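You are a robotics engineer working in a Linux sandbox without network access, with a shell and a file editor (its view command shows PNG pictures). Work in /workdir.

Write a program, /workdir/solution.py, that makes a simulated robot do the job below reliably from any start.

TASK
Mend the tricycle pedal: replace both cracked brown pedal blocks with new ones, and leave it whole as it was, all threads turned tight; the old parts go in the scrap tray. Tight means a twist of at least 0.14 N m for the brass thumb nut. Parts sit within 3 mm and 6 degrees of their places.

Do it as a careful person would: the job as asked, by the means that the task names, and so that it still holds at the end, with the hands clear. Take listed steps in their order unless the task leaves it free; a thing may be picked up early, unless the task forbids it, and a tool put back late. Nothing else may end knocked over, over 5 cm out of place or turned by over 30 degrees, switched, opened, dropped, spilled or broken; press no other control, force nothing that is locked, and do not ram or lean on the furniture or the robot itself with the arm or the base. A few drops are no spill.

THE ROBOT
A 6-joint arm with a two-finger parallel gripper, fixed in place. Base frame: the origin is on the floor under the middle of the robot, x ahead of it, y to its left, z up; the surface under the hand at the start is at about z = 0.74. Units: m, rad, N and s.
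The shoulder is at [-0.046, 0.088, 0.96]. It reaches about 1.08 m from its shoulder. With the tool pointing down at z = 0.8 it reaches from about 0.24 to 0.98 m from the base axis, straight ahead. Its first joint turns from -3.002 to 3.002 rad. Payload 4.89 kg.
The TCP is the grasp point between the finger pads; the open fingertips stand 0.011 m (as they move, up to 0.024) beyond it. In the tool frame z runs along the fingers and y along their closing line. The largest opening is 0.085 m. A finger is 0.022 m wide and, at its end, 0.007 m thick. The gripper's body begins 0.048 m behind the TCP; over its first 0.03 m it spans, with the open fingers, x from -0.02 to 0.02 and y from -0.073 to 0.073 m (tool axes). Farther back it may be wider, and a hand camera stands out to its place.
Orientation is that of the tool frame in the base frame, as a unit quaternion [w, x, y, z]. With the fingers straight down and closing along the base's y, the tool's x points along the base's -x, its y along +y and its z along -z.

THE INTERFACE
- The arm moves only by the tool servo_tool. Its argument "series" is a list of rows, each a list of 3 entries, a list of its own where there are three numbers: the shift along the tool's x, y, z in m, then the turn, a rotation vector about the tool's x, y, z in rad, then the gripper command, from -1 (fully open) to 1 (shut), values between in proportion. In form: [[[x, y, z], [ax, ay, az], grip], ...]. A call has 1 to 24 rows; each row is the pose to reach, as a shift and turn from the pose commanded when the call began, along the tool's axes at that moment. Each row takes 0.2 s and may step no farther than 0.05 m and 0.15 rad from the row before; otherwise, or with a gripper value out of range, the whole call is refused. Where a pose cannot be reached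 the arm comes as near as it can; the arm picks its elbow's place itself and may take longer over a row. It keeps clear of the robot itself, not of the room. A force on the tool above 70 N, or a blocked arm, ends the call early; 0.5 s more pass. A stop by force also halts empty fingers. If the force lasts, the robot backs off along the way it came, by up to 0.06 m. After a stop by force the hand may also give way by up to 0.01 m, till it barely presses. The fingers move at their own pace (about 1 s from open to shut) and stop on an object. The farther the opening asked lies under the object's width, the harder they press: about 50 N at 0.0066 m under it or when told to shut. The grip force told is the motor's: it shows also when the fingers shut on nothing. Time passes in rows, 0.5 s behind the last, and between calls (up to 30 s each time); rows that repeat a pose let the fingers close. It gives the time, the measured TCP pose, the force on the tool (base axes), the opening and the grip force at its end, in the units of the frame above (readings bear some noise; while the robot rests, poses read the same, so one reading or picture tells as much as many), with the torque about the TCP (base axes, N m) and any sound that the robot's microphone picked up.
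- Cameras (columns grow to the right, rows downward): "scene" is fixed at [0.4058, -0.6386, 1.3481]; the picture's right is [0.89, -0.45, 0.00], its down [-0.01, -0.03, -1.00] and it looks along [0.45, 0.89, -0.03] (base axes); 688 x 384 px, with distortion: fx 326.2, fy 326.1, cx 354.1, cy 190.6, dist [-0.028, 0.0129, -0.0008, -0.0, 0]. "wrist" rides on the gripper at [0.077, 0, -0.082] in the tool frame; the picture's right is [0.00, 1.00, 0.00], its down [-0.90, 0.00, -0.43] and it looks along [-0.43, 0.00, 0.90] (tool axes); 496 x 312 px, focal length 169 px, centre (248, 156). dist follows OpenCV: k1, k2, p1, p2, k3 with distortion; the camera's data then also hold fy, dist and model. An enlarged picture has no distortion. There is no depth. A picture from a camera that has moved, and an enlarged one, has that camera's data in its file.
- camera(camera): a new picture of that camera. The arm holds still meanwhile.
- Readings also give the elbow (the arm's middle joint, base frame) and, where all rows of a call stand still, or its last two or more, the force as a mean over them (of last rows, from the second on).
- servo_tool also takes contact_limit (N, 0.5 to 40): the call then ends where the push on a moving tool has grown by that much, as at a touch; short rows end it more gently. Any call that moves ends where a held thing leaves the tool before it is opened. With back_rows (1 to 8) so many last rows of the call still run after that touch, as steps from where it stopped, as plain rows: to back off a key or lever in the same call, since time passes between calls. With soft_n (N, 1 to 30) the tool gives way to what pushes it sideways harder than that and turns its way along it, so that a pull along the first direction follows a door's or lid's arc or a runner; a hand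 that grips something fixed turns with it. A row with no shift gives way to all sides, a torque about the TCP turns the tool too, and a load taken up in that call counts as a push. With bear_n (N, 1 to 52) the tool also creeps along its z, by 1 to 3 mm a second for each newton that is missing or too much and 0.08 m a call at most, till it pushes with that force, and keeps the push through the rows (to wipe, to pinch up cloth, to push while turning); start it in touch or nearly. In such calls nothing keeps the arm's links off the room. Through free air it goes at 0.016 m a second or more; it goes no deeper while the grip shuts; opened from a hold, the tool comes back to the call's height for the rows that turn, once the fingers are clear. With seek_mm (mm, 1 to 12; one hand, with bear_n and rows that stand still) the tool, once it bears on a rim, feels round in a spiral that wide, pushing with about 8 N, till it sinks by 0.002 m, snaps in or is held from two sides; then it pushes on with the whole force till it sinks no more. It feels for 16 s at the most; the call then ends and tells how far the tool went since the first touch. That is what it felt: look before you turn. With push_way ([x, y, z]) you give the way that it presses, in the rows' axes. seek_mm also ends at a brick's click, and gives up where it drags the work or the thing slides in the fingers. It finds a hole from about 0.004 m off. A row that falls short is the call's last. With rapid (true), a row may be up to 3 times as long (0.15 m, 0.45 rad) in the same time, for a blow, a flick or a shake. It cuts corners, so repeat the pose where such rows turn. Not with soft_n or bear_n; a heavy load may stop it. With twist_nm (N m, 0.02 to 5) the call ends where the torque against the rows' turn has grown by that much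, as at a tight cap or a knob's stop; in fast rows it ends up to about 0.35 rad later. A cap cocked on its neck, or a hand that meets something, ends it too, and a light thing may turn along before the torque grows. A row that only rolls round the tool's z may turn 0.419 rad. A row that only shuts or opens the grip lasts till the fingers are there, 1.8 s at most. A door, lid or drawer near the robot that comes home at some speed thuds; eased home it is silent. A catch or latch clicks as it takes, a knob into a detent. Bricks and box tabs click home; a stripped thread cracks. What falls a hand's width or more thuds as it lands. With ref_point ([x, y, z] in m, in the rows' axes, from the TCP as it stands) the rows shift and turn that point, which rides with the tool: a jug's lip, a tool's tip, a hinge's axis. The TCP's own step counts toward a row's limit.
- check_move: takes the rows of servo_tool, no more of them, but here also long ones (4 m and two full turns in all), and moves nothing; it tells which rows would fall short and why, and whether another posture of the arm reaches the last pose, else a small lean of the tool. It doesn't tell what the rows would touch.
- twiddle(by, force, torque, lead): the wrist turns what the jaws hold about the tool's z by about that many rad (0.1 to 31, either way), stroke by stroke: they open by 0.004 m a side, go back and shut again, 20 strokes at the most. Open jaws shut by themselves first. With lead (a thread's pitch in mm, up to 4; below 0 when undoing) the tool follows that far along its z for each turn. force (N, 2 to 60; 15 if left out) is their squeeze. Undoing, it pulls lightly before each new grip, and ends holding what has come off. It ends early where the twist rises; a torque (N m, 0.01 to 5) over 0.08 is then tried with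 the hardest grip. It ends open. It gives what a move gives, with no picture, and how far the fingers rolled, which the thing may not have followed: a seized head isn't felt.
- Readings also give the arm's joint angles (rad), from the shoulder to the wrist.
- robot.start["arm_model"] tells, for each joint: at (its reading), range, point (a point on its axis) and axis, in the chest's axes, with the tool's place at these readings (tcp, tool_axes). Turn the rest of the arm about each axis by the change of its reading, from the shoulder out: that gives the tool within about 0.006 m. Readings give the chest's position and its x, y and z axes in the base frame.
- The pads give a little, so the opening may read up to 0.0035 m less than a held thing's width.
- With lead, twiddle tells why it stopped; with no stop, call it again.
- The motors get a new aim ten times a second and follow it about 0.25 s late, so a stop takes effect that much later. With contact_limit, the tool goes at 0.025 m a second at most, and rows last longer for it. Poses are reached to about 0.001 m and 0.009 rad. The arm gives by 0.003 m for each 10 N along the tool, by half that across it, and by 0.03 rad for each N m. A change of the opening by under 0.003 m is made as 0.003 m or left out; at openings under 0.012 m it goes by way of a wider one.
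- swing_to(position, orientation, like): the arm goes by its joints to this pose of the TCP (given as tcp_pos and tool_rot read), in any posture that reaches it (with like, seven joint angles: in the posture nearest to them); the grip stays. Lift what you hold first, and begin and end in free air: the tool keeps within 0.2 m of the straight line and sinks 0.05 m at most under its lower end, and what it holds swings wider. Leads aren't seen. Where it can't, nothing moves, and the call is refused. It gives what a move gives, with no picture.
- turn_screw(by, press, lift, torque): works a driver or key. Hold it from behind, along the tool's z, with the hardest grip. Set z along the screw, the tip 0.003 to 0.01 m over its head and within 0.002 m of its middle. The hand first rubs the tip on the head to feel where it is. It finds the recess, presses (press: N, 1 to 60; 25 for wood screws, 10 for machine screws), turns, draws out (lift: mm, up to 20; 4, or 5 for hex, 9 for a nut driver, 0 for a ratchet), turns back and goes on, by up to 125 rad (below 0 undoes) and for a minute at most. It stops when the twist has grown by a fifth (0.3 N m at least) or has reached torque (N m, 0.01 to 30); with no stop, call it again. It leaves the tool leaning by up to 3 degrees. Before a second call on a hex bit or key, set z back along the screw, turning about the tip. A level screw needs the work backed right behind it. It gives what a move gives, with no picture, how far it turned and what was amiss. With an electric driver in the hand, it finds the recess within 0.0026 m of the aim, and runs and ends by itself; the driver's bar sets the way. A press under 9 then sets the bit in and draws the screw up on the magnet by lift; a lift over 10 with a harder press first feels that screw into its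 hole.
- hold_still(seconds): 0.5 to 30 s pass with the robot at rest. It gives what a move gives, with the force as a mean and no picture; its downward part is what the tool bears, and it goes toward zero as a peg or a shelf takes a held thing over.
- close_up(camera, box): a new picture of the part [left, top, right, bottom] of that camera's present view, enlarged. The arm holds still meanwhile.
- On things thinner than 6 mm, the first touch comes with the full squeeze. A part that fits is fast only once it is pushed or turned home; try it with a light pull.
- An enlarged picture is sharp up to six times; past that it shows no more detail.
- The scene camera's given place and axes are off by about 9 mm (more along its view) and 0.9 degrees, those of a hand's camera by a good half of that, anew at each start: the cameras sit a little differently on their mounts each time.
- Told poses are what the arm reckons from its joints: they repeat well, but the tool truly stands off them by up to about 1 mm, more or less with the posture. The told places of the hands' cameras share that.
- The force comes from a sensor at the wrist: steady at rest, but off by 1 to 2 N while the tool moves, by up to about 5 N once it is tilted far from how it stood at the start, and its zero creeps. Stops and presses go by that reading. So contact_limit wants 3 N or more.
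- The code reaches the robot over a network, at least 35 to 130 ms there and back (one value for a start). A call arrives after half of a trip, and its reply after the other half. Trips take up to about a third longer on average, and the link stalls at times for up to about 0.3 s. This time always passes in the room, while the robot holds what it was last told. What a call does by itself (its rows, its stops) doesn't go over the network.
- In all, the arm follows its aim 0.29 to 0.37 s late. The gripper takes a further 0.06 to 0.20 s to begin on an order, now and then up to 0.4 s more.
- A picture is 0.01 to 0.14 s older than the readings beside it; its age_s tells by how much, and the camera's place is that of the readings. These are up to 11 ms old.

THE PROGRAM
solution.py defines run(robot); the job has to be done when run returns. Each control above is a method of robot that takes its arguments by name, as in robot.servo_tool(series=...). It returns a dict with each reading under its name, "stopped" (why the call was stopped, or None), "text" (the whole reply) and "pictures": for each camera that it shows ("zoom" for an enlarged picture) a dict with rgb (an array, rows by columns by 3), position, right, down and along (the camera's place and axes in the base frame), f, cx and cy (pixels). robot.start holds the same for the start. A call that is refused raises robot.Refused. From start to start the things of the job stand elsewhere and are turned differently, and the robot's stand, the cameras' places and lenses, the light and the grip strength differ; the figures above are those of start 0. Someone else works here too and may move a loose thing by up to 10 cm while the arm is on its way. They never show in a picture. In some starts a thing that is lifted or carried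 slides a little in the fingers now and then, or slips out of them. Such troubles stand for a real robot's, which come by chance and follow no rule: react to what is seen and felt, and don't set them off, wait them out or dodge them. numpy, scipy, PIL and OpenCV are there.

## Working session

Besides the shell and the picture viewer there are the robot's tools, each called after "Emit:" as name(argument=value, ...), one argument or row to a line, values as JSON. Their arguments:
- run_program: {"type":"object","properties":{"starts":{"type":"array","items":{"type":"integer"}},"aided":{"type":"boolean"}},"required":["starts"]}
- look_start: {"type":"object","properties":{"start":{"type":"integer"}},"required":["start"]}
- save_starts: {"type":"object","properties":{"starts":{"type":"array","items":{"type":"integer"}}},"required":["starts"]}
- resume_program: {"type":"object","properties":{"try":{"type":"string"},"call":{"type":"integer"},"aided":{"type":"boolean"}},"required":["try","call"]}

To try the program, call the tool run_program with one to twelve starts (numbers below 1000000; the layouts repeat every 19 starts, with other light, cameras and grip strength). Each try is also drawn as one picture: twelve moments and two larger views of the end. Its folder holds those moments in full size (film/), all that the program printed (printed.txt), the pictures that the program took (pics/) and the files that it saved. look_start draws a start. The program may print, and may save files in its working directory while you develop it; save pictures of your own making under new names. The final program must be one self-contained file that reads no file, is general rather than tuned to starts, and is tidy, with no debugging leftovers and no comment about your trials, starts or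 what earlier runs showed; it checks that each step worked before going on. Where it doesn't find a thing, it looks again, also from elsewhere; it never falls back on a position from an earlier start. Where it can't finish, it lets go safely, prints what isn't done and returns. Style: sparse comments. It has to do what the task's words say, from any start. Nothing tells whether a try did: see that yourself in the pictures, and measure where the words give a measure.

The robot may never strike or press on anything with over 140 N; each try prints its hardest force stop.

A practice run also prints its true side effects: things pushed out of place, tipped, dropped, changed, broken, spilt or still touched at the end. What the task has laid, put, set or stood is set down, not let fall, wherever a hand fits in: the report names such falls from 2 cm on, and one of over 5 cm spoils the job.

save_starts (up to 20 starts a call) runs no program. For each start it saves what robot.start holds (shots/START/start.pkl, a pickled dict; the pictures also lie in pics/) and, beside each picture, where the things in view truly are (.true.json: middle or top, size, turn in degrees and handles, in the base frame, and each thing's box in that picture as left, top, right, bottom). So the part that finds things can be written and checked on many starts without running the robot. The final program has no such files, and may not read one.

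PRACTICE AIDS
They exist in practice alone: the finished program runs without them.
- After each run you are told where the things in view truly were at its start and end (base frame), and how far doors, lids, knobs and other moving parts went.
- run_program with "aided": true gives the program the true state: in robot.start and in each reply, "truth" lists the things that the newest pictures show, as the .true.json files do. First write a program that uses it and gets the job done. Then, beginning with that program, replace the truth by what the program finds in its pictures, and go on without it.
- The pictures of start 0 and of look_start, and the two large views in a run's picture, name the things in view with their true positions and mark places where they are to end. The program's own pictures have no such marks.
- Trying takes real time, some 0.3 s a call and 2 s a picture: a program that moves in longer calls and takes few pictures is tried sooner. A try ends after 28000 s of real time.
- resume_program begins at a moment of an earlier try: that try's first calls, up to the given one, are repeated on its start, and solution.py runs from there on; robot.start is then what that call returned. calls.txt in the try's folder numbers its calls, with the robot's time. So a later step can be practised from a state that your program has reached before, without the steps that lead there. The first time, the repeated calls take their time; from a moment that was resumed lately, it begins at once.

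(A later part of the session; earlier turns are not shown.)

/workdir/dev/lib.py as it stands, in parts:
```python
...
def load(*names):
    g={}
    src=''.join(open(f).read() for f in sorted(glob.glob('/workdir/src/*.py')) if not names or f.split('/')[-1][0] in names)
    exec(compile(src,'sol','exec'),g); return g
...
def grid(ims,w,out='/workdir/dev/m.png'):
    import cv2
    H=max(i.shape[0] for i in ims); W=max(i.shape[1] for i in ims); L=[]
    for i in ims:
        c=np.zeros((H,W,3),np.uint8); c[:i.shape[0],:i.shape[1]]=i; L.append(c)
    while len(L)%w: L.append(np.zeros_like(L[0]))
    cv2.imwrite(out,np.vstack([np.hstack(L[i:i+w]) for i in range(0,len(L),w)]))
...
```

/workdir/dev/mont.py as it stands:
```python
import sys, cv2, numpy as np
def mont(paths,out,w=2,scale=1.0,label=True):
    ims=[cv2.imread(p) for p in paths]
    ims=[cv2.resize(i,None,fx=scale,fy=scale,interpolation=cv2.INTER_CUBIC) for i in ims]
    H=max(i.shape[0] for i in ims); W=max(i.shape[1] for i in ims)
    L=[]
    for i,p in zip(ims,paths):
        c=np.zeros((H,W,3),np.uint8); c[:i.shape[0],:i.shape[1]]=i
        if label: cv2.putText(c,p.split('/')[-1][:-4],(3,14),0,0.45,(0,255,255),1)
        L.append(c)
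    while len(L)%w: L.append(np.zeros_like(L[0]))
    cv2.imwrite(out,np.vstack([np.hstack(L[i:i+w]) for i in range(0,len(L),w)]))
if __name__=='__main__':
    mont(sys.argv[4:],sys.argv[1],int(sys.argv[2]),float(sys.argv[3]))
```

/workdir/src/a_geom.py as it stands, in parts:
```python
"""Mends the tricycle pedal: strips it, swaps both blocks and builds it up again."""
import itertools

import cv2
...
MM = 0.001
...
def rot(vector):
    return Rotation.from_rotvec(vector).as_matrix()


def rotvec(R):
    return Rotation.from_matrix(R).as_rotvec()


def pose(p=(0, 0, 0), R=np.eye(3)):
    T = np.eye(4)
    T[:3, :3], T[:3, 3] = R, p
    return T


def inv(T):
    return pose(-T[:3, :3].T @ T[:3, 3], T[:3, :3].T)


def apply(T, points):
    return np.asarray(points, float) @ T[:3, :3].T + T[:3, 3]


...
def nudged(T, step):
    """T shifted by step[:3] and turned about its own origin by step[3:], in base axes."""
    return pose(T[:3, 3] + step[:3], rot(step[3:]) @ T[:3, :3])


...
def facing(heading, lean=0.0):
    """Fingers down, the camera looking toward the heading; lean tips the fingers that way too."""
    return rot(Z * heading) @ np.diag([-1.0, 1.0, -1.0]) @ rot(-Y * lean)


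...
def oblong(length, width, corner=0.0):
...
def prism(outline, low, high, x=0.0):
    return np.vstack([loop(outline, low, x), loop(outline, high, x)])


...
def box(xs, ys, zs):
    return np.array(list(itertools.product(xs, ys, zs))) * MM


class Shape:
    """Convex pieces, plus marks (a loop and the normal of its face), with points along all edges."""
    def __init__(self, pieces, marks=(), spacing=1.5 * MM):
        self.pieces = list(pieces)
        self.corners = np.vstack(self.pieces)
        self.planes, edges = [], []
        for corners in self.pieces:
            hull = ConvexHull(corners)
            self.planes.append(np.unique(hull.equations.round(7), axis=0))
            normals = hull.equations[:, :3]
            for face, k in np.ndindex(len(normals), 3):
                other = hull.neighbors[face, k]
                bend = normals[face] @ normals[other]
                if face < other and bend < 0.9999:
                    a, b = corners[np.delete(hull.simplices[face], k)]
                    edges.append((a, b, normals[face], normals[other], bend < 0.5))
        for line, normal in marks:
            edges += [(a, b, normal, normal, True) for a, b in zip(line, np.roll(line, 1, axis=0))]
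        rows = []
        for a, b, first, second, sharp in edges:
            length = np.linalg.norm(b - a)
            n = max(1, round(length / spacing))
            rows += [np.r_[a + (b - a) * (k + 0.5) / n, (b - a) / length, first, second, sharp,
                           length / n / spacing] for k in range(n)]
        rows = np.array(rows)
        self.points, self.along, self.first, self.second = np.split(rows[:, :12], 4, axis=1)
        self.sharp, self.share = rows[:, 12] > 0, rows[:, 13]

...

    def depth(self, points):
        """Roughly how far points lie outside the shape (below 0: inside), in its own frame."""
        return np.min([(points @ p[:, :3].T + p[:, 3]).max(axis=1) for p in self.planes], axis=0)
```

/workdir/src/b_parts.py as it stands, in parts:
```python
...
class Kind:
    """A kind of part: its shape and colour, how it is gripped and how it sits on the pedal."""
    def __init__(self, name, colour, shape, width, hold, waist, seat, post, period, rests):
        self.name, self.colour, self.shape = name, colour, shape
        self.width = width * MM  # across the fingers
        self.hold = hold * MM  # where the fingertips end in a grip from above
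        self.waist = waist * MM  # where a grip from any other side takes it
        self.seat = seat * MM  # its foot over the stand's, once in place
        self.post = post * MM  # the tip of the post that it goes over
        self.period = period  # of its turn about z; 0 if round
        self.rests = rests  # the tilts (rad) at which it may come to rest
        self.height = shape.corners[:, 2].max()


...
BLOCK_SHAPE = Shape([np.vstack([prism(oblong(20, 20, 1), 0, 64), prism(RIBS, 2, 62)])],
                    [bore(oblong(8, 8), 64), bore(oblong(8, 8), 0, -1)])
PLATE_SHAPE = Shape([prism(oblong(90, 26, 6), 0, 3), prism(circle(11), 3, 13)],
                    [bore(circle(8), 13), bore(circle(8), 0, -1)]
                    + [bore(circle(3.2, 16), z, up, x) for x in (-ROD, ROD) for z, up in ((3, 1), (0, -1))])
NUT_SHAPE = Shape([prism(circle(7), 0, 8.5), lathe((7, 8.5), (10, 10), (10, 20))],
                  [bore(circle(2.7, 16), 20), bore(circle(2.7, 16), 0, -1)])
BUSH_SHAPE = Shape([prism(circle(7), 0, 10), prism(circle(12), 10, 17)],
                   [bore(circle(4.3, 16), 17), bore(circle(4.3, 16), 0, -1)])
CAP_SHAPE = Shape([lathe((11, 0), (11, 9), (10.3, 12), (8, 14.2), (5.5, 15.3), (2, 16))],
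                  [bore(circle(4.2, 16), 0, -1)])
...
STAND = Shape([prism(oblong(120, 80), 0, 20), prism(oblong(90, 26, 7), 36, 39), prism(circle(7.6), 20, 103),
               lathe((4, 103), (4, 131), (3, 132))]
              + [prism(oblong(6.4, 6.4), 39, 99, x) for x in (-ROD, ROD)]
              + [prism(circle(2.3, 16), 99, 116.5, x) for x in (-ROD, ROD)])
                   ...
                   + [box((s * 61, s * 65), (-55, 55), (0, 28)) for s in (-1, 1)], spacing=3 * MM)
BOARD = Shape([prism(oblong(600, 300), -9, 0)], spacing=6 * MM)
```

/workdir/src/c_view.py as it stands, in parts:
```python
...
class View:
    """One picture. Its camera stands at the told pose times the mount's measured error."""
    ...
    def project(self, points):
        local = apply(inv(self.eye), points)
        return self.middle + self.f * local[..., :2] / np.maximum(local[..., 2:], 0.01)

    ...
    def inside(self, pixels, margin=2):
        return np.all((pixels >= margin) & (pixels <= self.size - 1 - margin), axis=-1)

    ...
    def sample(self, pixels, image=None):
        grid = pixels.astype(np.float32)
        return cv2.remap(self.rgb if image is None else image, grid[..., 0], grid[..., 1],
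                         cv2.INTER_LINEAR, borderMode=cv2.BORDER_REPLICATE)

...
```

View /workdir/dev/m.png

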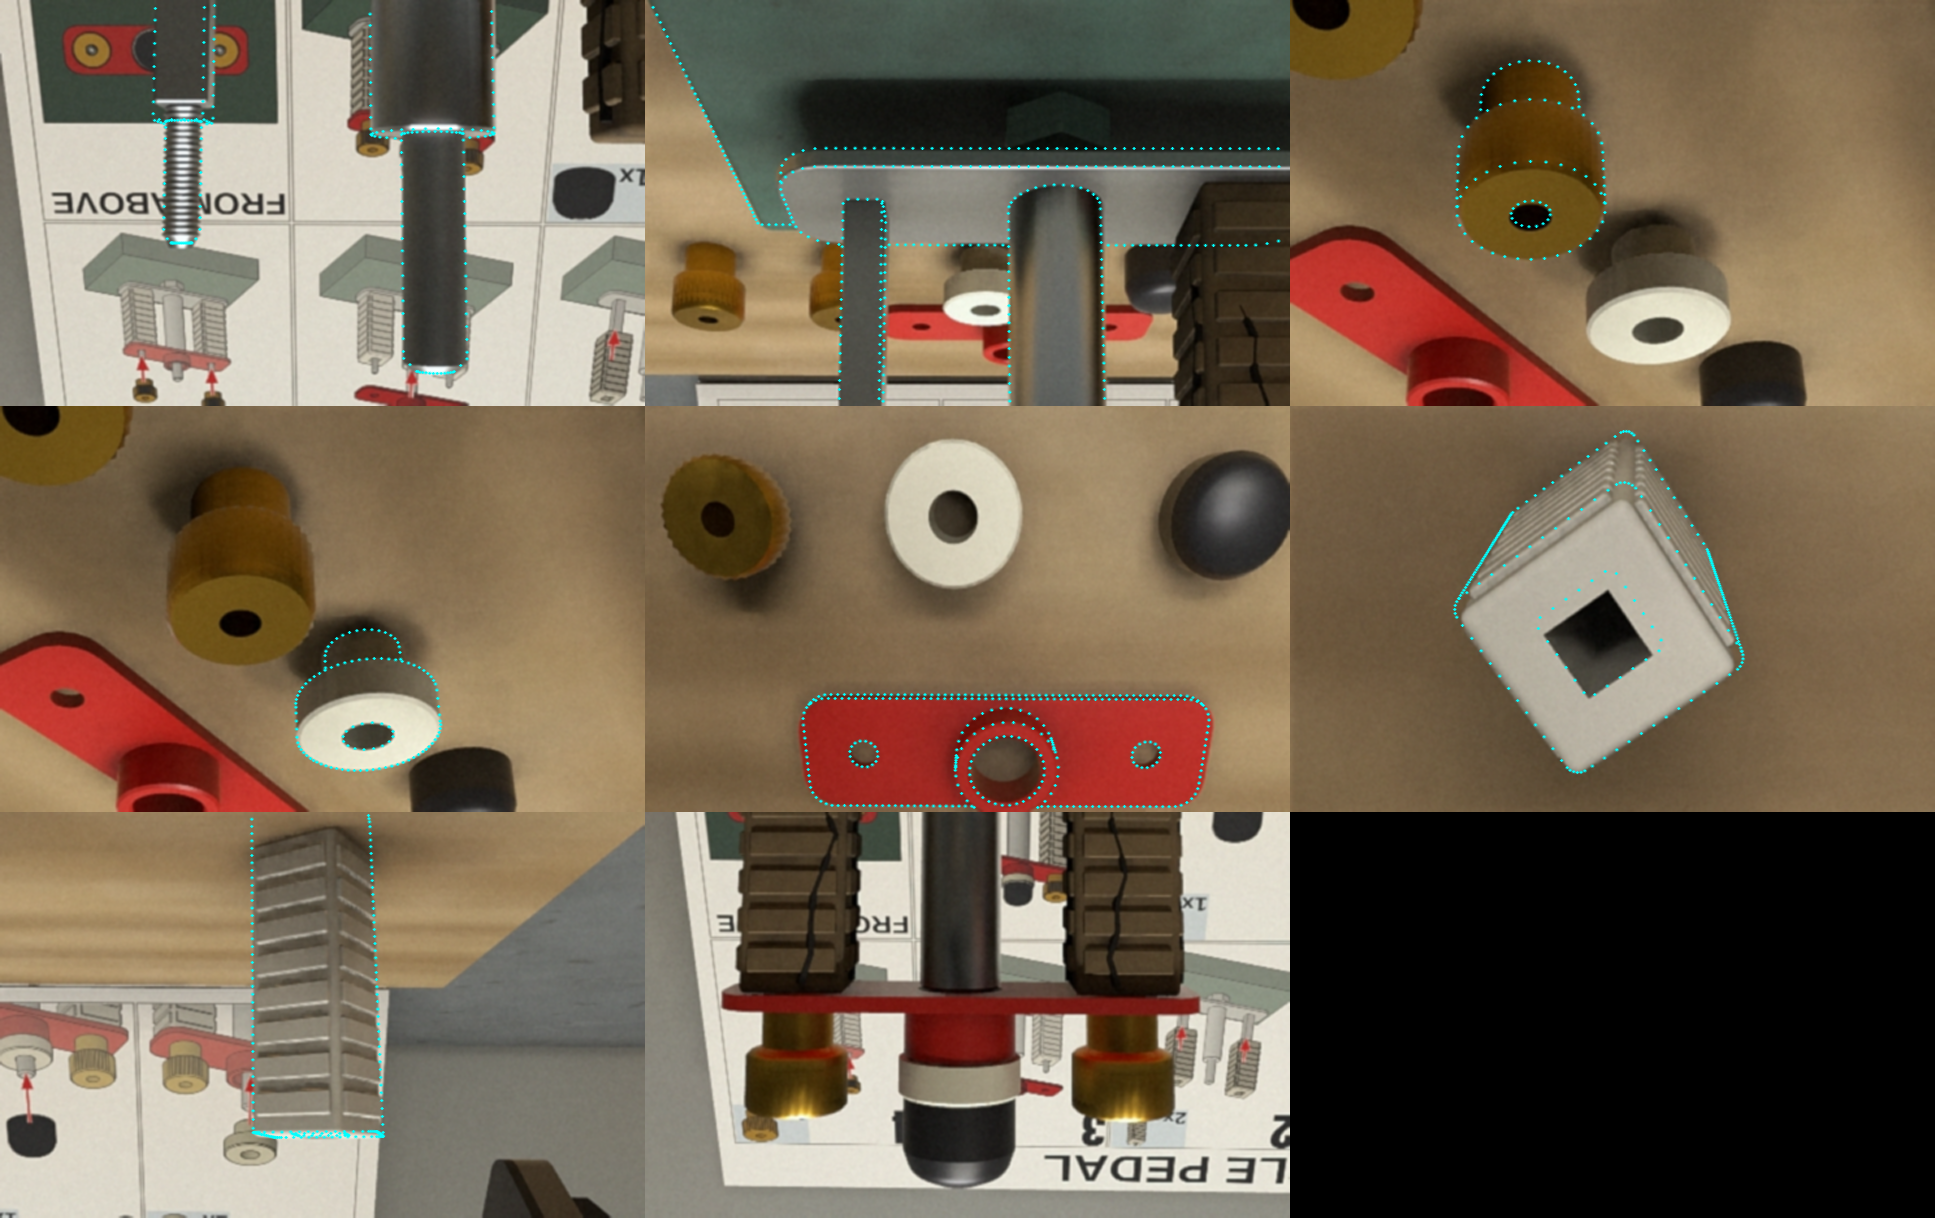

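```bash
cd /workdir; python dev/mont.py dev/m.png 4 1 $(ls runs/014_start14/pics/*.png | grep -v scene | tail -12)
```

```text
(no output)
```

View /workdir/dev/m.png

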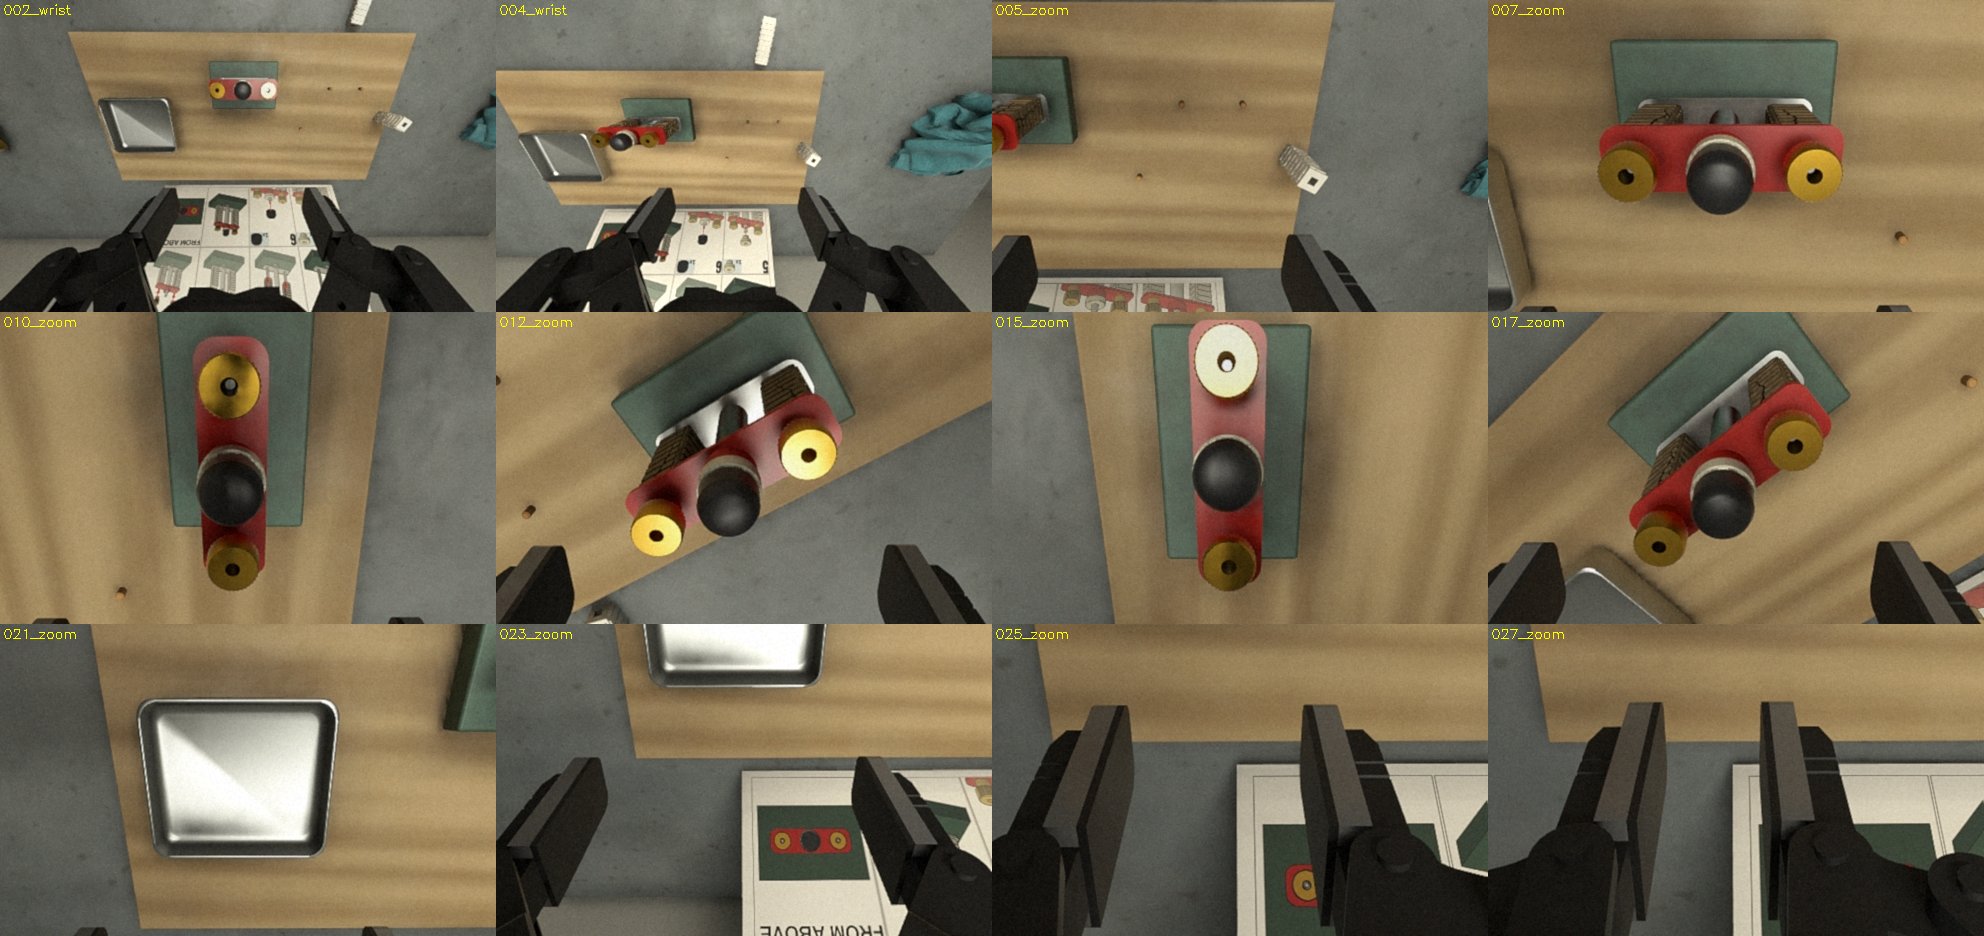

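```bash
cd /workdir; cat > dev/t6.py <<'E'
from lib import *
globals().update(load('a','b','c'))
import cv2
def tone(rgb):
    l=np.log(rgb+6.0); return np.stack([l[...,0]-l[...,1],l[...,1]-l[...,2],l.mean(-1)],-1)
ims=[]
for s in range(19):
    d=pickle.load(open(f'/workdir/shots/{s}/start.pkl','rb'))
    th=[t for f in glob.glob(f'/workdir/shots/{s}/pics/*.true.json') for t in json.load(open(f))['things']]
    p=[t for t in th if 'plate' in t['name'] or 'stand' in t['name'] or 'cap' in t['name']][0]
    T=pose([*p['centre'][:2],0.749],rot(Z*np.radians(p['yaw'])))
    v=View(d['pictures']['wrist']); t=tone(v.rgb)
    def at(pts):
        px=v.project(apply(T,pts)); px=px[v.inside(px)&(px[:,1]<180)]
        return np.median(v.sample(px[None],t)[0],0).round(2) if len(px)>3 else None
    g=np.random.rand(400,3)
    print(s,'wood',at(g*[0.5,0.25,0]-[.25,.06,0]),'table',at(g*[0.6,0.08,0]-[.3,.19,0.009]),'green',at(g*[0.09,0.012,0]-[.045,.035,-0.02]))
    ims.append(cv2.resize(v.rgb[:200,:,::-1].astype(np.uint8),None,fx=0.8,fy=0.8,interpolation=cv2.INTER_AREA))
grid(ims,4)
E
cd dev; python t6.py
```

```text
0 wood [0.19 0.31 5.18] table [0.03 0.06 5.14] green [-0.09  0.14  4.99]
1 wood None table [0.04 0.09 4.95] green None
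2 wood [0.15 0.23 5.05] table [-0.02 -0.02  5.07] green [-0.14  0.06  4.8 ]
3 wood [0.24 0.4  4.85] table [0.07 0.13 4.86] green [-0.07  0.22  4.59]
4 wood [0.15 0.28 4.99] table [-0.01  0.03  4.96] green [-0.14  0.11  4.76]
5 wood [0.17 0.33 5.13] table [0.   0.05 5.11] green [-0.11  0.14  4.81]
6 wood None table [-0.01  0.02  4.85] green None
7 wood [0.12 0.31 5.36] table [-0.02  0.05  5.3 ] green None
8 wood [0.21 0.35 5.15] table [0.04 0.08 5.06] green None
9 wood [0.18 0.31 5.16] table [0.02 0.05 5.1 ] green [-0.09  0.14  4.92]
10 wood None table [-0.01  0.05  4.96] green None
11 wood [0.22 0.36 4.89] table [0.05 0.07 4.84] green [-0.12  0.17  4.54]
12 wood [0.19 0.35 4.92] table [0.02 0.08 4.93] green [-0.13  0.17  4.66]
13 wood [0.21 0.39 4.95] table [0.04 0.11 4.95] green [-0.07  0.23  4.47]
14 wood [0.16 0.34 5.1 ] table [-0.01  0.07  5.09] green [-0.15  0.16  4.86]
15 wood [0.21 0.32 5.26] table [0.05 0.07 5.25] green [-0.07  0.14  5.05]
16 wood [0.16 0.29 4.93] table [-0.01  0.03  4.9 ] green [-0.16  0.13  4.65]
17 wood [0.07 0.31 5.4 ] table [0.04 0.07 5.35] green None
18 wood [0.2  0.32 5.25] table [0.04 0.06 5.29] green [-0.1   0.15  5.03]
```

View /workdir/dev/m.png

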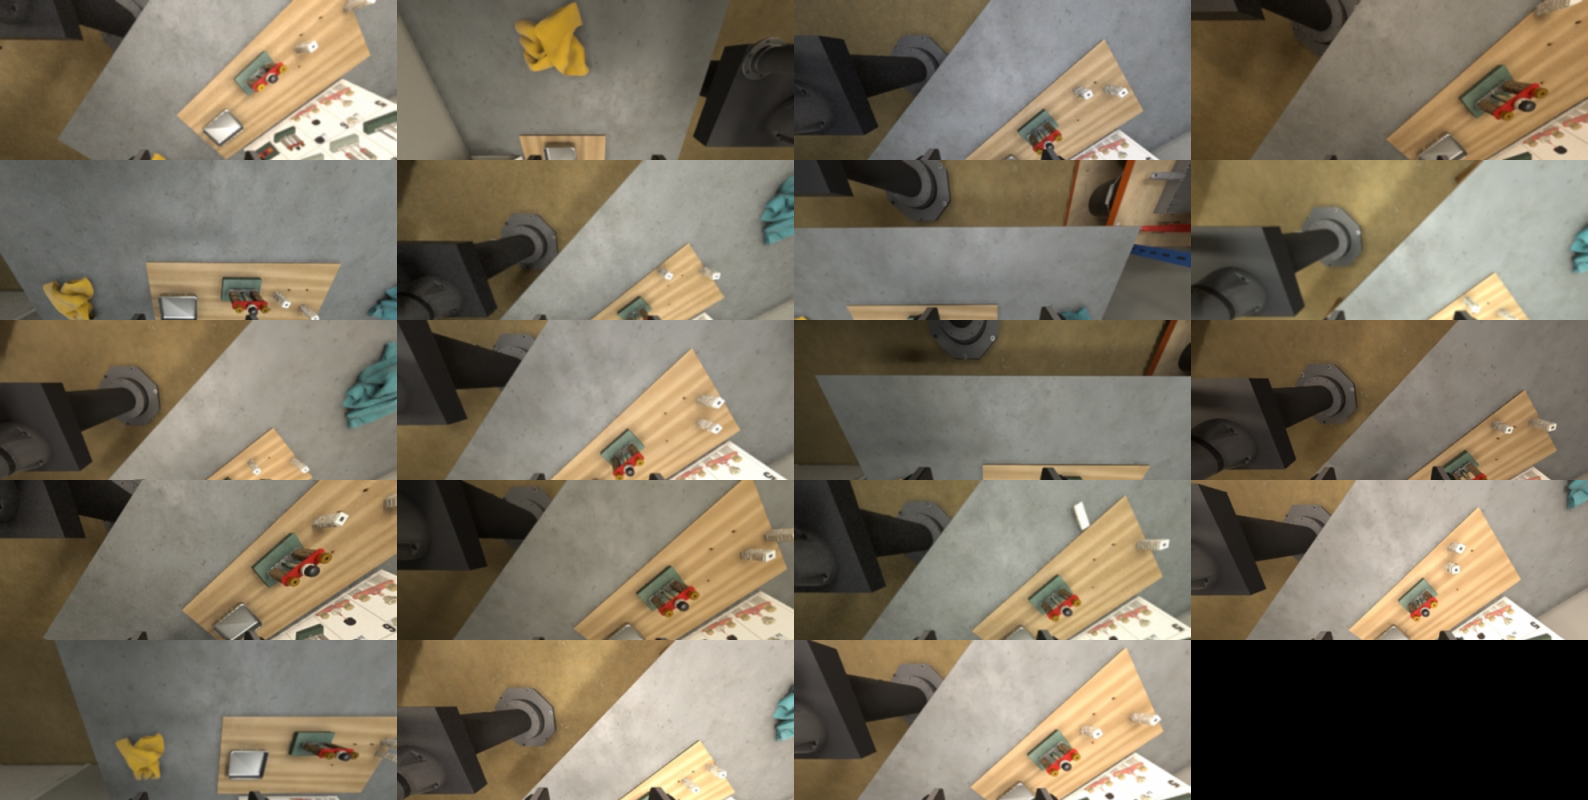

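```bash
cd /workdir; cat dev/e8.py | head -60; cat runs/014_start3/pics/005_zoom.json; grep -h -i -E "slip|left|heard" runs/*/printed.txt runs/*/calls.txt | cut -c1-260 | head -12; sed -n 1,12p runs/014_start3/calls.txt | cut -c1-220
```

```text
def run(robot):
    a=Arm(robot); a.g=1.
    out=[]
    for k in range(10):
        r=roll(a,0.08,0)
        T=[a.T[2]]+[a.still()['ft_torque'][2] for _ in range(2)]
        t=[t for t in robot.camera(camera='wrist')['truth'] if 'nut' in t['name'] or 'stand' in t['name']]
        print(r['joint angles'][6],np.array(T),[x['yaw'] for x in t],r.get('heard'))
    a.grip(0.03); a.goto(a.pos+Z*0.05,a.R); a.goto(P(0,0,0.95),R)
    a.goto(P(0.01,0.1,0.95),R); a.grip(0.036); a.goto(P(0.01,0.1,0.7595+TIP),R); a.grip(0.02); a.goto(P(0.01,0.1,0.93),R)
    a.goto(P(0,0,0.93),R); a.goto(P(0,0,0.884+0.0105+TIP),R)
    a.move(P(0,0,0.853+0.0105+TIP),step=0.002,contact_limit=5,tag='bush')
    a.grip(0.034); a.goto(P(0,0,0.95),R)
    a.goto(P(-0.04,0.1,0.95),R); a.goto(P(-0.04,0.1,0.753+TIP),R); a.grip(0.018); a.goto(P(-0.04,0.1,0.93),R)
    a.goto(P(0,0,0.93),R); a.goto(P(0,0,0.884+0.004+TIP),R)
    a.move(P(0,0,0.870+0.004+TIP),step=0.001,contact_limit=4,tag='cap')
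    for k in range(7):
        a.take(robot.servo_tool(series=[[[0,0,0.001],[0,0,0],a.g]]),'push')
    a.show('cap','bush')
{"position": [0.1684, 0.7343, 1.082], "right": [-0.7045, 0.7097, -0.0023], "down": [0.6401, 0.6368, 0.4298], "along": [0.3065, 0.3013, -0.9029], "f": 338.4, "cx": 180.0, "cy": 172.0, "age_s": 0.04}pull t 25.6 [0.6149 0.3499 0.9031] F [ 0.   0.  -0.2] T [-0.02  0.   -0.02] w 0.0221 20.6 j6 1.927 None ["joints allow a turn about the tool's z of: [1.047, -4.887]", 'heard: pop'] []
push t 615.3 [0.615  0.35   0.9005] F [-3.3 -1.7 10.6] T [ 0.    0.07 -0.01] w 0.0221 24.8 j6 1.922 ['heard: snap', 'stops so far: 1, the hardest at 70 N']
1 2.0 s swing_to
2 2.0 s camera
3 3.3 s swing_to
4 3.4 s camera
5 3.5 s close_up
6 5.7 s swing_to
7 5.7 s close_up
8 9.2 s swing_to
9 9.3 s close_up
10 11.4 s swing_to
11 11.4 s close_up
12 16.9 s swing_to
```

```bash
cd /workdir; python - <<'E'
import cv2,numpy as np
ims=[]
import pickle
for s in range(19):
    d=pickle.load(open(f'shots/{s}/start.pkl','rb')); p=d['pictures']['scene']
    t=np.array(d['tcp_pos'])+[0,0,0.08]-np.array(p['position']); z=t@np.array(p['along'])
    x=p['cx']+p['f']*(t@np.array(p['right']))/z; y=p['cy']+p['f']*(t@np.array(p['down']))/z
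    k=p['f']/z
    if z>0 and 30<x<650 and 30<y<350:
        M=np.array([[1200/k,0,200-x*1200/k],[0,1200/k,200-y*1200/k]])
        ims.append((z,cv2.warpAffine(p['rgb'][:,:,::-1],M,(400,400),flags=cv2.INTER_CUBIC)))
ims.sort(key=lambda a:a[0]); print([round(a[0],2) for a in ims])
cv2.imwrite('dev/m.png',np.hstack([a[1] for a in ims[:4]]))
E
```

```text
[np.float64(0.6), np.float64(0.65), np.float64(0.69), np.float64(0.84), np.float64(0.85), np.float64(0.85), np.float64(0.88), np.float64(0.9), np.float64(0.94), np.float64(0.96), np.float64(0.97), np.float64(0.98), np.float64(0.99), np.float64(1.0), np.float64(1.01), np.float64(1.07), np.float64(1.12), np.float64(1.14)]
```

View /workdir/dev/m.png

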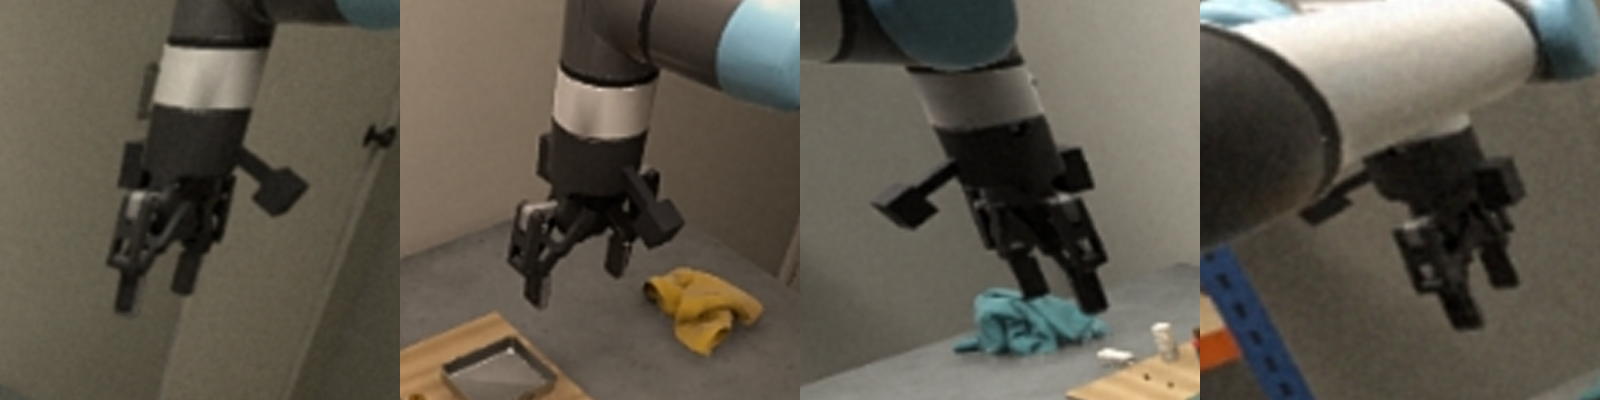

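```bash
cd /workdir; python - <<'E'
import re
s=open('src/a_geom.py').read()
s=s.replace("import itertools\n","import functools\nimport itertools\n")
s=s.replace('''        self.corners = np.vstack(self.pieces)
''','''        self.corners = np.vstack(self.pieces)
        self.middle = (self.corners.min(0) + self.corners.max(0)) / 2
''')
s=s.replace('''    def depth(self, points):
        """Roughly how far points lie outside the shape (below 0: inside), in its own frame."""
        return np.min([(points @ p[:, :3].T + p[:, 3]).max(axis=1) for p in self.planes], axis=0)
''','''    def resting(self, R, spot):
        """The pose in which the shape, turned by R, rests with its middle over the spot."""
        middle = R @ self.middle
        return pose(spot - np.r_[middle[:2], (self.corners @ R[2]).min()], R)
''')
open('src/a_geom.py','w').write(s)
s=open('src/b_parts.py').read()
s=s.replace("self.rests = rests  # the tilts (rad) at which it may come to rest","self.rests = [rot(turn) for turn in rests]  # the ways in which it may lie")
a=s.index('LYING = ')
b=s.index('PITCH =')
s=s[:a]+'''UPRIGHT, ON_SIDE, ON_HEAD = Y * 0, Y * np.pi / 2, Y * np.pi
NEW = Kind("new block", "white", BLOCK_SHAPE, 22, 44, 38, 39, 116.5, np.pi / 2, (UPRIGHT, ON_SIDE))
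OLD = Kind("old block", "brown", BLOCK_SHAPE, 22, 44, 38, 39, 116.5, np.pi / 2, (UPRIGHT, ON_SIDE))
PLATE = Kind("end plate", "red", PLATE_SHAPE, 22, 4.5, 3, 103, 132, np.pi, (UPRIGHT, ON_HEAD, X * 1.72))
NUT = Kind("thumb nut", "brass", NUT_SHAPE, 20, 12, 15, 106, 116.5, 0, (UPRIGHT, ON_HEAD, ON_SIDE, Y * 1.28))
BUSH = Kind("spindle bush", "white", BUSH_SHAPE, 24, 10.7, 13.5, 106, 132, 0, (UPRIGHT, ON_HEAD, ON_SIDE, Y * 1.1))
CAP = Kind("dust cap", "black", CAP_SHAPE, 22, 3, 5.5, 123, 132, 0, (UPRIGHT, ON_HEAD, ON_SIDE))
'''+s[b:]
s+='''
BOARD_HALF = np.array([0.3, 0.15])
BOARD_THICKNESS = 9 * MM


@functools.lru_cache(None)
def pedal_shape(fitted):
    """The stand with the given (kind, post) pairs on it."""
    pieces, marks = list(STAND.pieces), []
    for kind, post in fitted:
        pieces += [corners + (post, 0, kind.seat) for corners in kind.shape.pieces]
        marks += [(line + (post, 0, kind.seat), normal) for line, normal in kind.shape.marks]
    return Shape(pieces, marks, 2 * MM)
'''
s=s.replace("BOARD = Shape([prism(oblong(600, 300), -9, 0)], spacing=6 * MM)\n\nBOARD_HALF","BOARD = Shape([prism(oblong(600, 300), -9, 0)], spacing=6 * MM)\nBOARD_HALF")
open('src/b_parts.py','w').write(s)
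s=open('src/a_geom.py').read()
s=s.replace("        self.pieces = list(pieces)\n","        self.pieces, self.marks = list(pieces), list(marks)\n")
open('src/a_geom.py','w').write(s)
E
cat > src/d_arm.py <<'E'


# ---------------------------------------------------------------- the arm

class Setback(Exception):
    """A step went wrong in a way that another try may mend."""


class Slipped(Setback):
    """The part has left the fingers."""


class Stuck(Exception):
    """The job can't go on."""


WIDEST = 85 * MM
TIP = 23.8 * MM  # the fingertips beyond the TCP, at the openings used here
PALM = box((-20, 20), (-73, 73), (-78, -48))
BEHIND_PALM = [box((-42, 42), (-62, 62), (-110, -78)), box((-60, 45), (-45, 45), (-300, -110)),
               box((42, 105), (-25, 25), (-115, -70))]


def fingers(opening):
    half = opening / MM / 2
    sections = [(11, 7.5, -14, TIP / MM), (11, 16, -14, 10), (16, 30, -48, -14)]
    return [box((-x, x), (s * half, s * (half + y)), (z0, z1)) for x, y, z0, z1 in sections for s in (-1, 1)]


@functools.lru_cache(None)
def hand_shape(opening):
    return Shape(fingers(opening) + [PALM], spacing=20 * MM)


@functools.lru_cache(None)
def hand_skin(opening):
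    """Points all over the hand, the camera and the wrist, in the tool's frame."""
    points = []
    for corners in fingers(opening) + [PALM] + BEHIND_PALM:
        low, high = corners.min(0), corners.max(0)
        spacing = 7 * MM if high[2] > -0.075 else 14 * MM
        grid = np.array(list(itertools.product(*(np.linspace(a, b, int((b - a) / spacing) + 2)
                                                 for a, b in zip(low, high)))))
        points.append(grid[(np.isclose(grid, low) | np.isclose(grid, high)).any(1)])
    return np.vstack(points)


def line(start, goal, stride=10 * MM):
    """Poses along the straight way from one pose to another, both included."""
    step = np.r_[goal[:3, 3] - start[:3, 3], rotvec(goal[:3, :3] @ start[:3, :3].T)]
    n = int(np.ceil(max(np.linalg.norm(step[:3]) / stride, np.linalg.norm(step[3:]) / 0.06, 1) - 1e-6))
    return np.array([nudged(start, step * k / n) for k in range(n + 1)])


class Arm:
    """The robot's readings, its reach and its plain moves."""

    def __init__(self, robot):
        self.robot = robot
        self.opening = WIDEST
        self.squeezing = False
        self.note(robot.start)
        self.lens = inv(self.T) @ View(robot.start["pictures"]["wrist"]).told
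        model = robot.start["arm_model"]
        points, across = np.array(model["point"]), np.array(model["axis"][1])
        self.hub = np.add(robot.start["chest position"], [*points[0, :2], points[1, 2]])
        self.offset = (points[5] - points[0]) @ across
        self.upper, self.fore = (np.linalg.norm(np.cross(points[b] - points[a], across)) for a, b in ((1, 3), (3, 4)))
        self.hand = (model["tcp"] - points[5]) @ self.T[:3, 2]
        self.link = np.linalg.norm(model["tcp"] - self.hand * self.T[:3, 2] - points[5])

    def note(self, reply):
        w, x, y, z = reply["tool_rot"]
        self.T = pose(reply["tcp_pos"], Rotation.from_quat([x, y, z, w]).as_matrix())
        self.force, self.torque = np.array(reply["wrist_force"]), np.array(reply["ft_torque"])
        self.width, self.roll = reply["grip_width"], reply["joint angles"][-1]
        self.stopped = reply["stopped"]
        if self.squeezing and (self.width < 8 * MM or reply["grip_force"] < 3):
            self.squeezing = False
            raise Slipped("nothing between the fingers")

    def posture(self, T):
        """For tool poses: the angles (base, wrist pitch, wrist bend, roll), the lowest
        point of the wrist's joints, and whether the arm gets there with some reserve."""
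        x, z = T[..., :3, 0], T[..., :3, 2]
        wrist = T[..., :3, 3] - self.hand * z - self.hub
        radius = np.maximum(np.hypot(wrist[..., 0], wrist[..., 1]), self.offset)
        base = np.arctan2(wrist[..., 1], wrist[..., 0]) - np.arcsin(self.offset / radius)
        ahead = np.stack([np.cos(base), np.sin(base), 0 * base], -1)
        across = np.cross(Z, ahead)
        back = np.cross(across, z)
        back /= np.linalg.norm(back, axis=-1, keepdims=True)
        knuckle = wrist + self.link * back
        reach = np.hypot((knuckle * ahead).sum(-1), knuckle[..., 2])
        elbow = np.arccos(np.clip((reach ** 2 - self.upper ** 2 - self.fore ** 2) / (2 * self.upper * self.fore), -1, 1))
        pitch = np.arctan2(back[..., 2], -(back * ahead).sum(-1))
        bend = np.arccos(np.clip((z * across).sum(-1), -1, 1))
        roll = np.arctan2((np.cross(back, x) * z).sum(-1), (back * x).sum(-1))
        lowest = self.hub[2] + np.minimum(wrist[..., 2], knuckle[..., 2]) - 0.065
        fine = ((elbow > 0.33) & (elbow < 2.5) & (np.abs(base) < 2.9) & (pitch < 0.8) & (np.abs(roll) < 2.96)
                & (np.abs(bend - np.pi / 2) < 1.15))
        return np.stack([base, pitch, bend, roll], -1), lowest, fine

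    def reaches(self, T):
        return bool(np.all(self.posture(T)[2]))

    def sweep(self, start, goal):
        """Poses on a straight way, turned as the joints would turn them, so that none passes its limit."""
        first, last = self.posture(start)[0], self.posture(goal)[0]
        shift = goal[:3, 3] - start[:3, 3]
        n = int(max(np.linalg.norm(shift) / (8 * MM), np.abs(last - first).sum() / 0.06)) + 2
        poses = []
        for share in np.linspace(0, 1, n):
            base, pitch, bend, roll = first + share * (last - first)
            R = rot(Z * base) @ rot(Y * pitch) @ rot(X * (np.pi / 2 - bend)) @ facing(0) @ rot(Z * roll)
            poses.append(pose(start[:3, 3] + share * shift, R))
        return np.array(poses)

    def rolled(self, T, roll):
        """The pose turned about the tool's z till the last joint stands at the given angle."""
        return T @ pose(R=rot(Z * (roll - self.posture(T)[0][3])))

    def servo(self, rows, **options):
        """Rows are a shift and a turn in the tool's axes."""
        command = float(1 - 2 * self.opening / WIDEST)
        series = [[[float(a) for a in row[:3]], [float(a) for a in row[3:]], command] for row in rows]
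        self.note(self.robot.servo_tool(series=series, **options))

    def run_through(self, poses, **options):
        """One row for each pose; False if something stopped the arm."""
        for first in range(0, len(poses), 16):
            steps = inv(self.T) @ np.array(poses[first:first + 16])
            self.servo([np.r_[T[:3, 3], rotvec(T[:3, :3])] for T in steps], **options)
            if self.stopped:
                return False
        return True

    def follow(self, poses):
        """Goes along closely spaced poses through free air."""
        rows, last = [], poses[0]
        for T, then in zip(poses[1:-1], poses[2:]):
            step = inv(last) @ then
            if np.linalg.norm(step[:3, 3]) > 0.035 or np.linalg.norm(rotvec(step[:3, :3])) > 0.115:
                rows.append(T)
                last = T
        if not self.run_through(rows + [poses[-1]]):
            raise Setback(f"the arm was stopped: {self.stopped}")

    def slide(self, goal):
        self.follow(line(self.T, goal))

    def settle(self, goal):
        for _ in range(3):
            error = inv(self.T) @ goal
            if np.linalg.norm(error[:3, 3]) < 0.2 * MM and np.linalg.norm(rotvec(error[:3, :3])) < 0.004:
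                return
            self.slide(goal)

    def feel(self, goal, stride, limit=4.0):
        """Goes straight toward the goal, a stride a row; True if it met something on the way."""
        return not self.run_through(line(self.T, goal, stride)[1:], contact_limit=limit)

    def twist(self, angle, sink=0.0, **options):
        n = int(np.ceil(abs(angle) / 0.4))
        self.servo([np.r_[Z * sink, Z * angle] * k / n for k in range(1, n + 1)], **options)

    def spread(self, opening):
        self.squeezing = False
        if abs(opening - self.opening) > 0.5 * MM:
            self.opening = min(opening, WIDEST)
            self.servo([np.zeros(6)])

    def squeeze(self, width, by=4 * MM):
        """Shuts the fingers on a thing of that width, and checks that they hold it."""
        self.spread(width - by)
        for _ in range(3):
            if self.width < width + 1 * MM:
                break
            self.rest()
        self.squeezing = True
        self.rest()
        if abs(self.width - width) > 3 * MM:
            raise Setback("the fingers sit badly on the part")

    def rest(self):
        self.note(self.robot.hold_still(seconds=0.5))
E
cat > dev/t7.py <<'E'
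from lib import *
globals().update(load('a','b','c','d'))
class R: pass
for s in range(19):
    r=R(); r.start=pickle.load(open(f'/workdir/shots/{s}/start.pkl','rb'))
    a=Arm(r); q=r.start['joint angles']
    ang,low,ok=a.posture(a.T)
    print(s,ang,np.array([q[0],q[1]+q[3]-q[4],q[5],q[6]]),ok,np.round([a.offset,a.upper,a.fore,a.hand,a.link],4),a.hub, np.abs(a.sweep(a.T,a.T)[0]-a.T).max().round(5))
T=pose([0.6,0.4,0.9],facing(1.0,0.5)); S=a.sweep(a.T,T); print(len(S),np.abs(S[-1]-T).max(),a.reaches(S),len(hand_skin(0.034)))
E
cd dev; python t7.py
```

```text
0 [ 0.8748 -0.      1.5708  0.8748] [ 0.874 -0.002  1.571  0.874] True [0.134  0.425  0.3921 0.242  0.1002] [ 0.0599 -0.0001  0.96  ] 0.0
1 [-1.9333  0.      1.5708 -1.9333] [-1.934 -0.002  1.571 -1.934] True [0.134  0.425  0.3921 0.242  0.1001] [0.0599 0.     0.96  ] 0.0
2 [ 1.4186 -0.      1.5708  1.4186] [1.419 0.    1.571 1.419] True [0.134  0.425  0.3919 0.242  0.1001] [0.06 0.   0.96] 0.0
3 [ 0.7269 -0.      1.5708  0.7269] [ 0.728 -0.     1.571  0.726] True [0.134  0.425  0.392  0.242  0.0999] [0.0599 0.     0.9599] 0.0
4 [ 0.1768 -0.0003  1.5688  0.1748] [ 0.176 -0.001  1.569  0.176] True [0.134  0.425  0.392  0.242  0.0999] [ 0.06   -0.0001  0.9602] 0.0
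5 [ 1.6351 -0.0019  1.5729  1.6331] [ 1.635 -0.001  1.573  1.634] True [0.134  0.425  0.392  0.2422 0.0998] [ 0.0599 -0.0001  0.9601] 0.0
6 [ 0.9067 -0.      1.5708  0.9067] [0.908 0.002 1.571 0.908] True [0.134  0.425  0.392  0.2421 0.0999] [0.06 0.   0.96] 0.0
7 [ 1.5423 -0.0001  1.5728  1.5423] [1.541 0.    1.573 1.541] True [0.134  0.425  0.3921 0.242  0.1001] [ 0.06   -0.0001  0.96  ] 0.0
8 [ 1.521  -0.      1.5708  1.521 ] [ 1.522 -0.001  1.571  1.52 ] True [0.1341 0.425  0.392  0.242  0.1   ] [0.0599 0.     0.9601] 0.0
9 [ 1.1798 -0.      1.5708  1.1798] [1.18  0.003 1.571 1.18 ] True [0.134  0.425  0.392  0.242  0.1001] [0.0601 0.0001 0.96  ] 0.0
10 [0.1272 0.0003 1.5728 0.1272] [ 0.127 -0.001  1.573  0.127] True [0.1341 0.425  0.3921 0.242  0.1002] [ 0.0601 -0.0001  0.9599] 0.0
11 [ 1.4892 -0.      1.5708  1.4872] [ 1.489 -0.001  1.571  1.487] True [0.134  0.425  0.392  0.2422 0.0998] [ 0.0601 -0.0001  0.9599] 0.0
12 [0.867  0.0015 1.5721 0.865 ] [0.866 0.001 1.571 0.864] True [0.1339 0.425  0.392  0.242  0.1   ] [0.06 0.   0.96] 0.0
13 [ 1.0469 -0.      1.5708  1.0469] [ 1.045 -0.002  1.571  1.045] True [0.134  0.425  0.392  0.242  0.1001] [0.0601 0.     0.9599] 0.0
14 [ 1.2126 -0.      1.5708  1.2126] [1.213 0.    1.571 1.213] True [0.134  0.425  0.392  0.242  0.1001] [0.06   0.     0.9601] 0.0
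15 [ 1.3116 -0.      1.5708  1.3116] [1.311 0.    1.571 1.311] True [0.134  0.425  0.392  0.242  0.1002] [0.06   0.0001 0.9601] 0.0
16 [-0.2351  0.      1.5708 -0.2351] [-0.236  0.     1.571 -0.236] True [0.1341 0.425  0.392  0.2421 0.0999] [0.06   0.0001 0.96  ] 0.0
17 [ 1.5435 -0.      1.5708  1.5435] [ 1.545 -0.002  1.571  1.545] True [0.134  0.425  0.3919 0.242  0.1001] [0.0599 0.     0.9602] 0.0
18 [1.2736 0.0019 1.5714 1.2736] [1.274 0.001 1.571 1.274] True [0.134  0.425  0.392  0.2419 0.1002] [0.0599 0.     0.9601] 0.0
72 2.220446049250313e-16 True 2344
```

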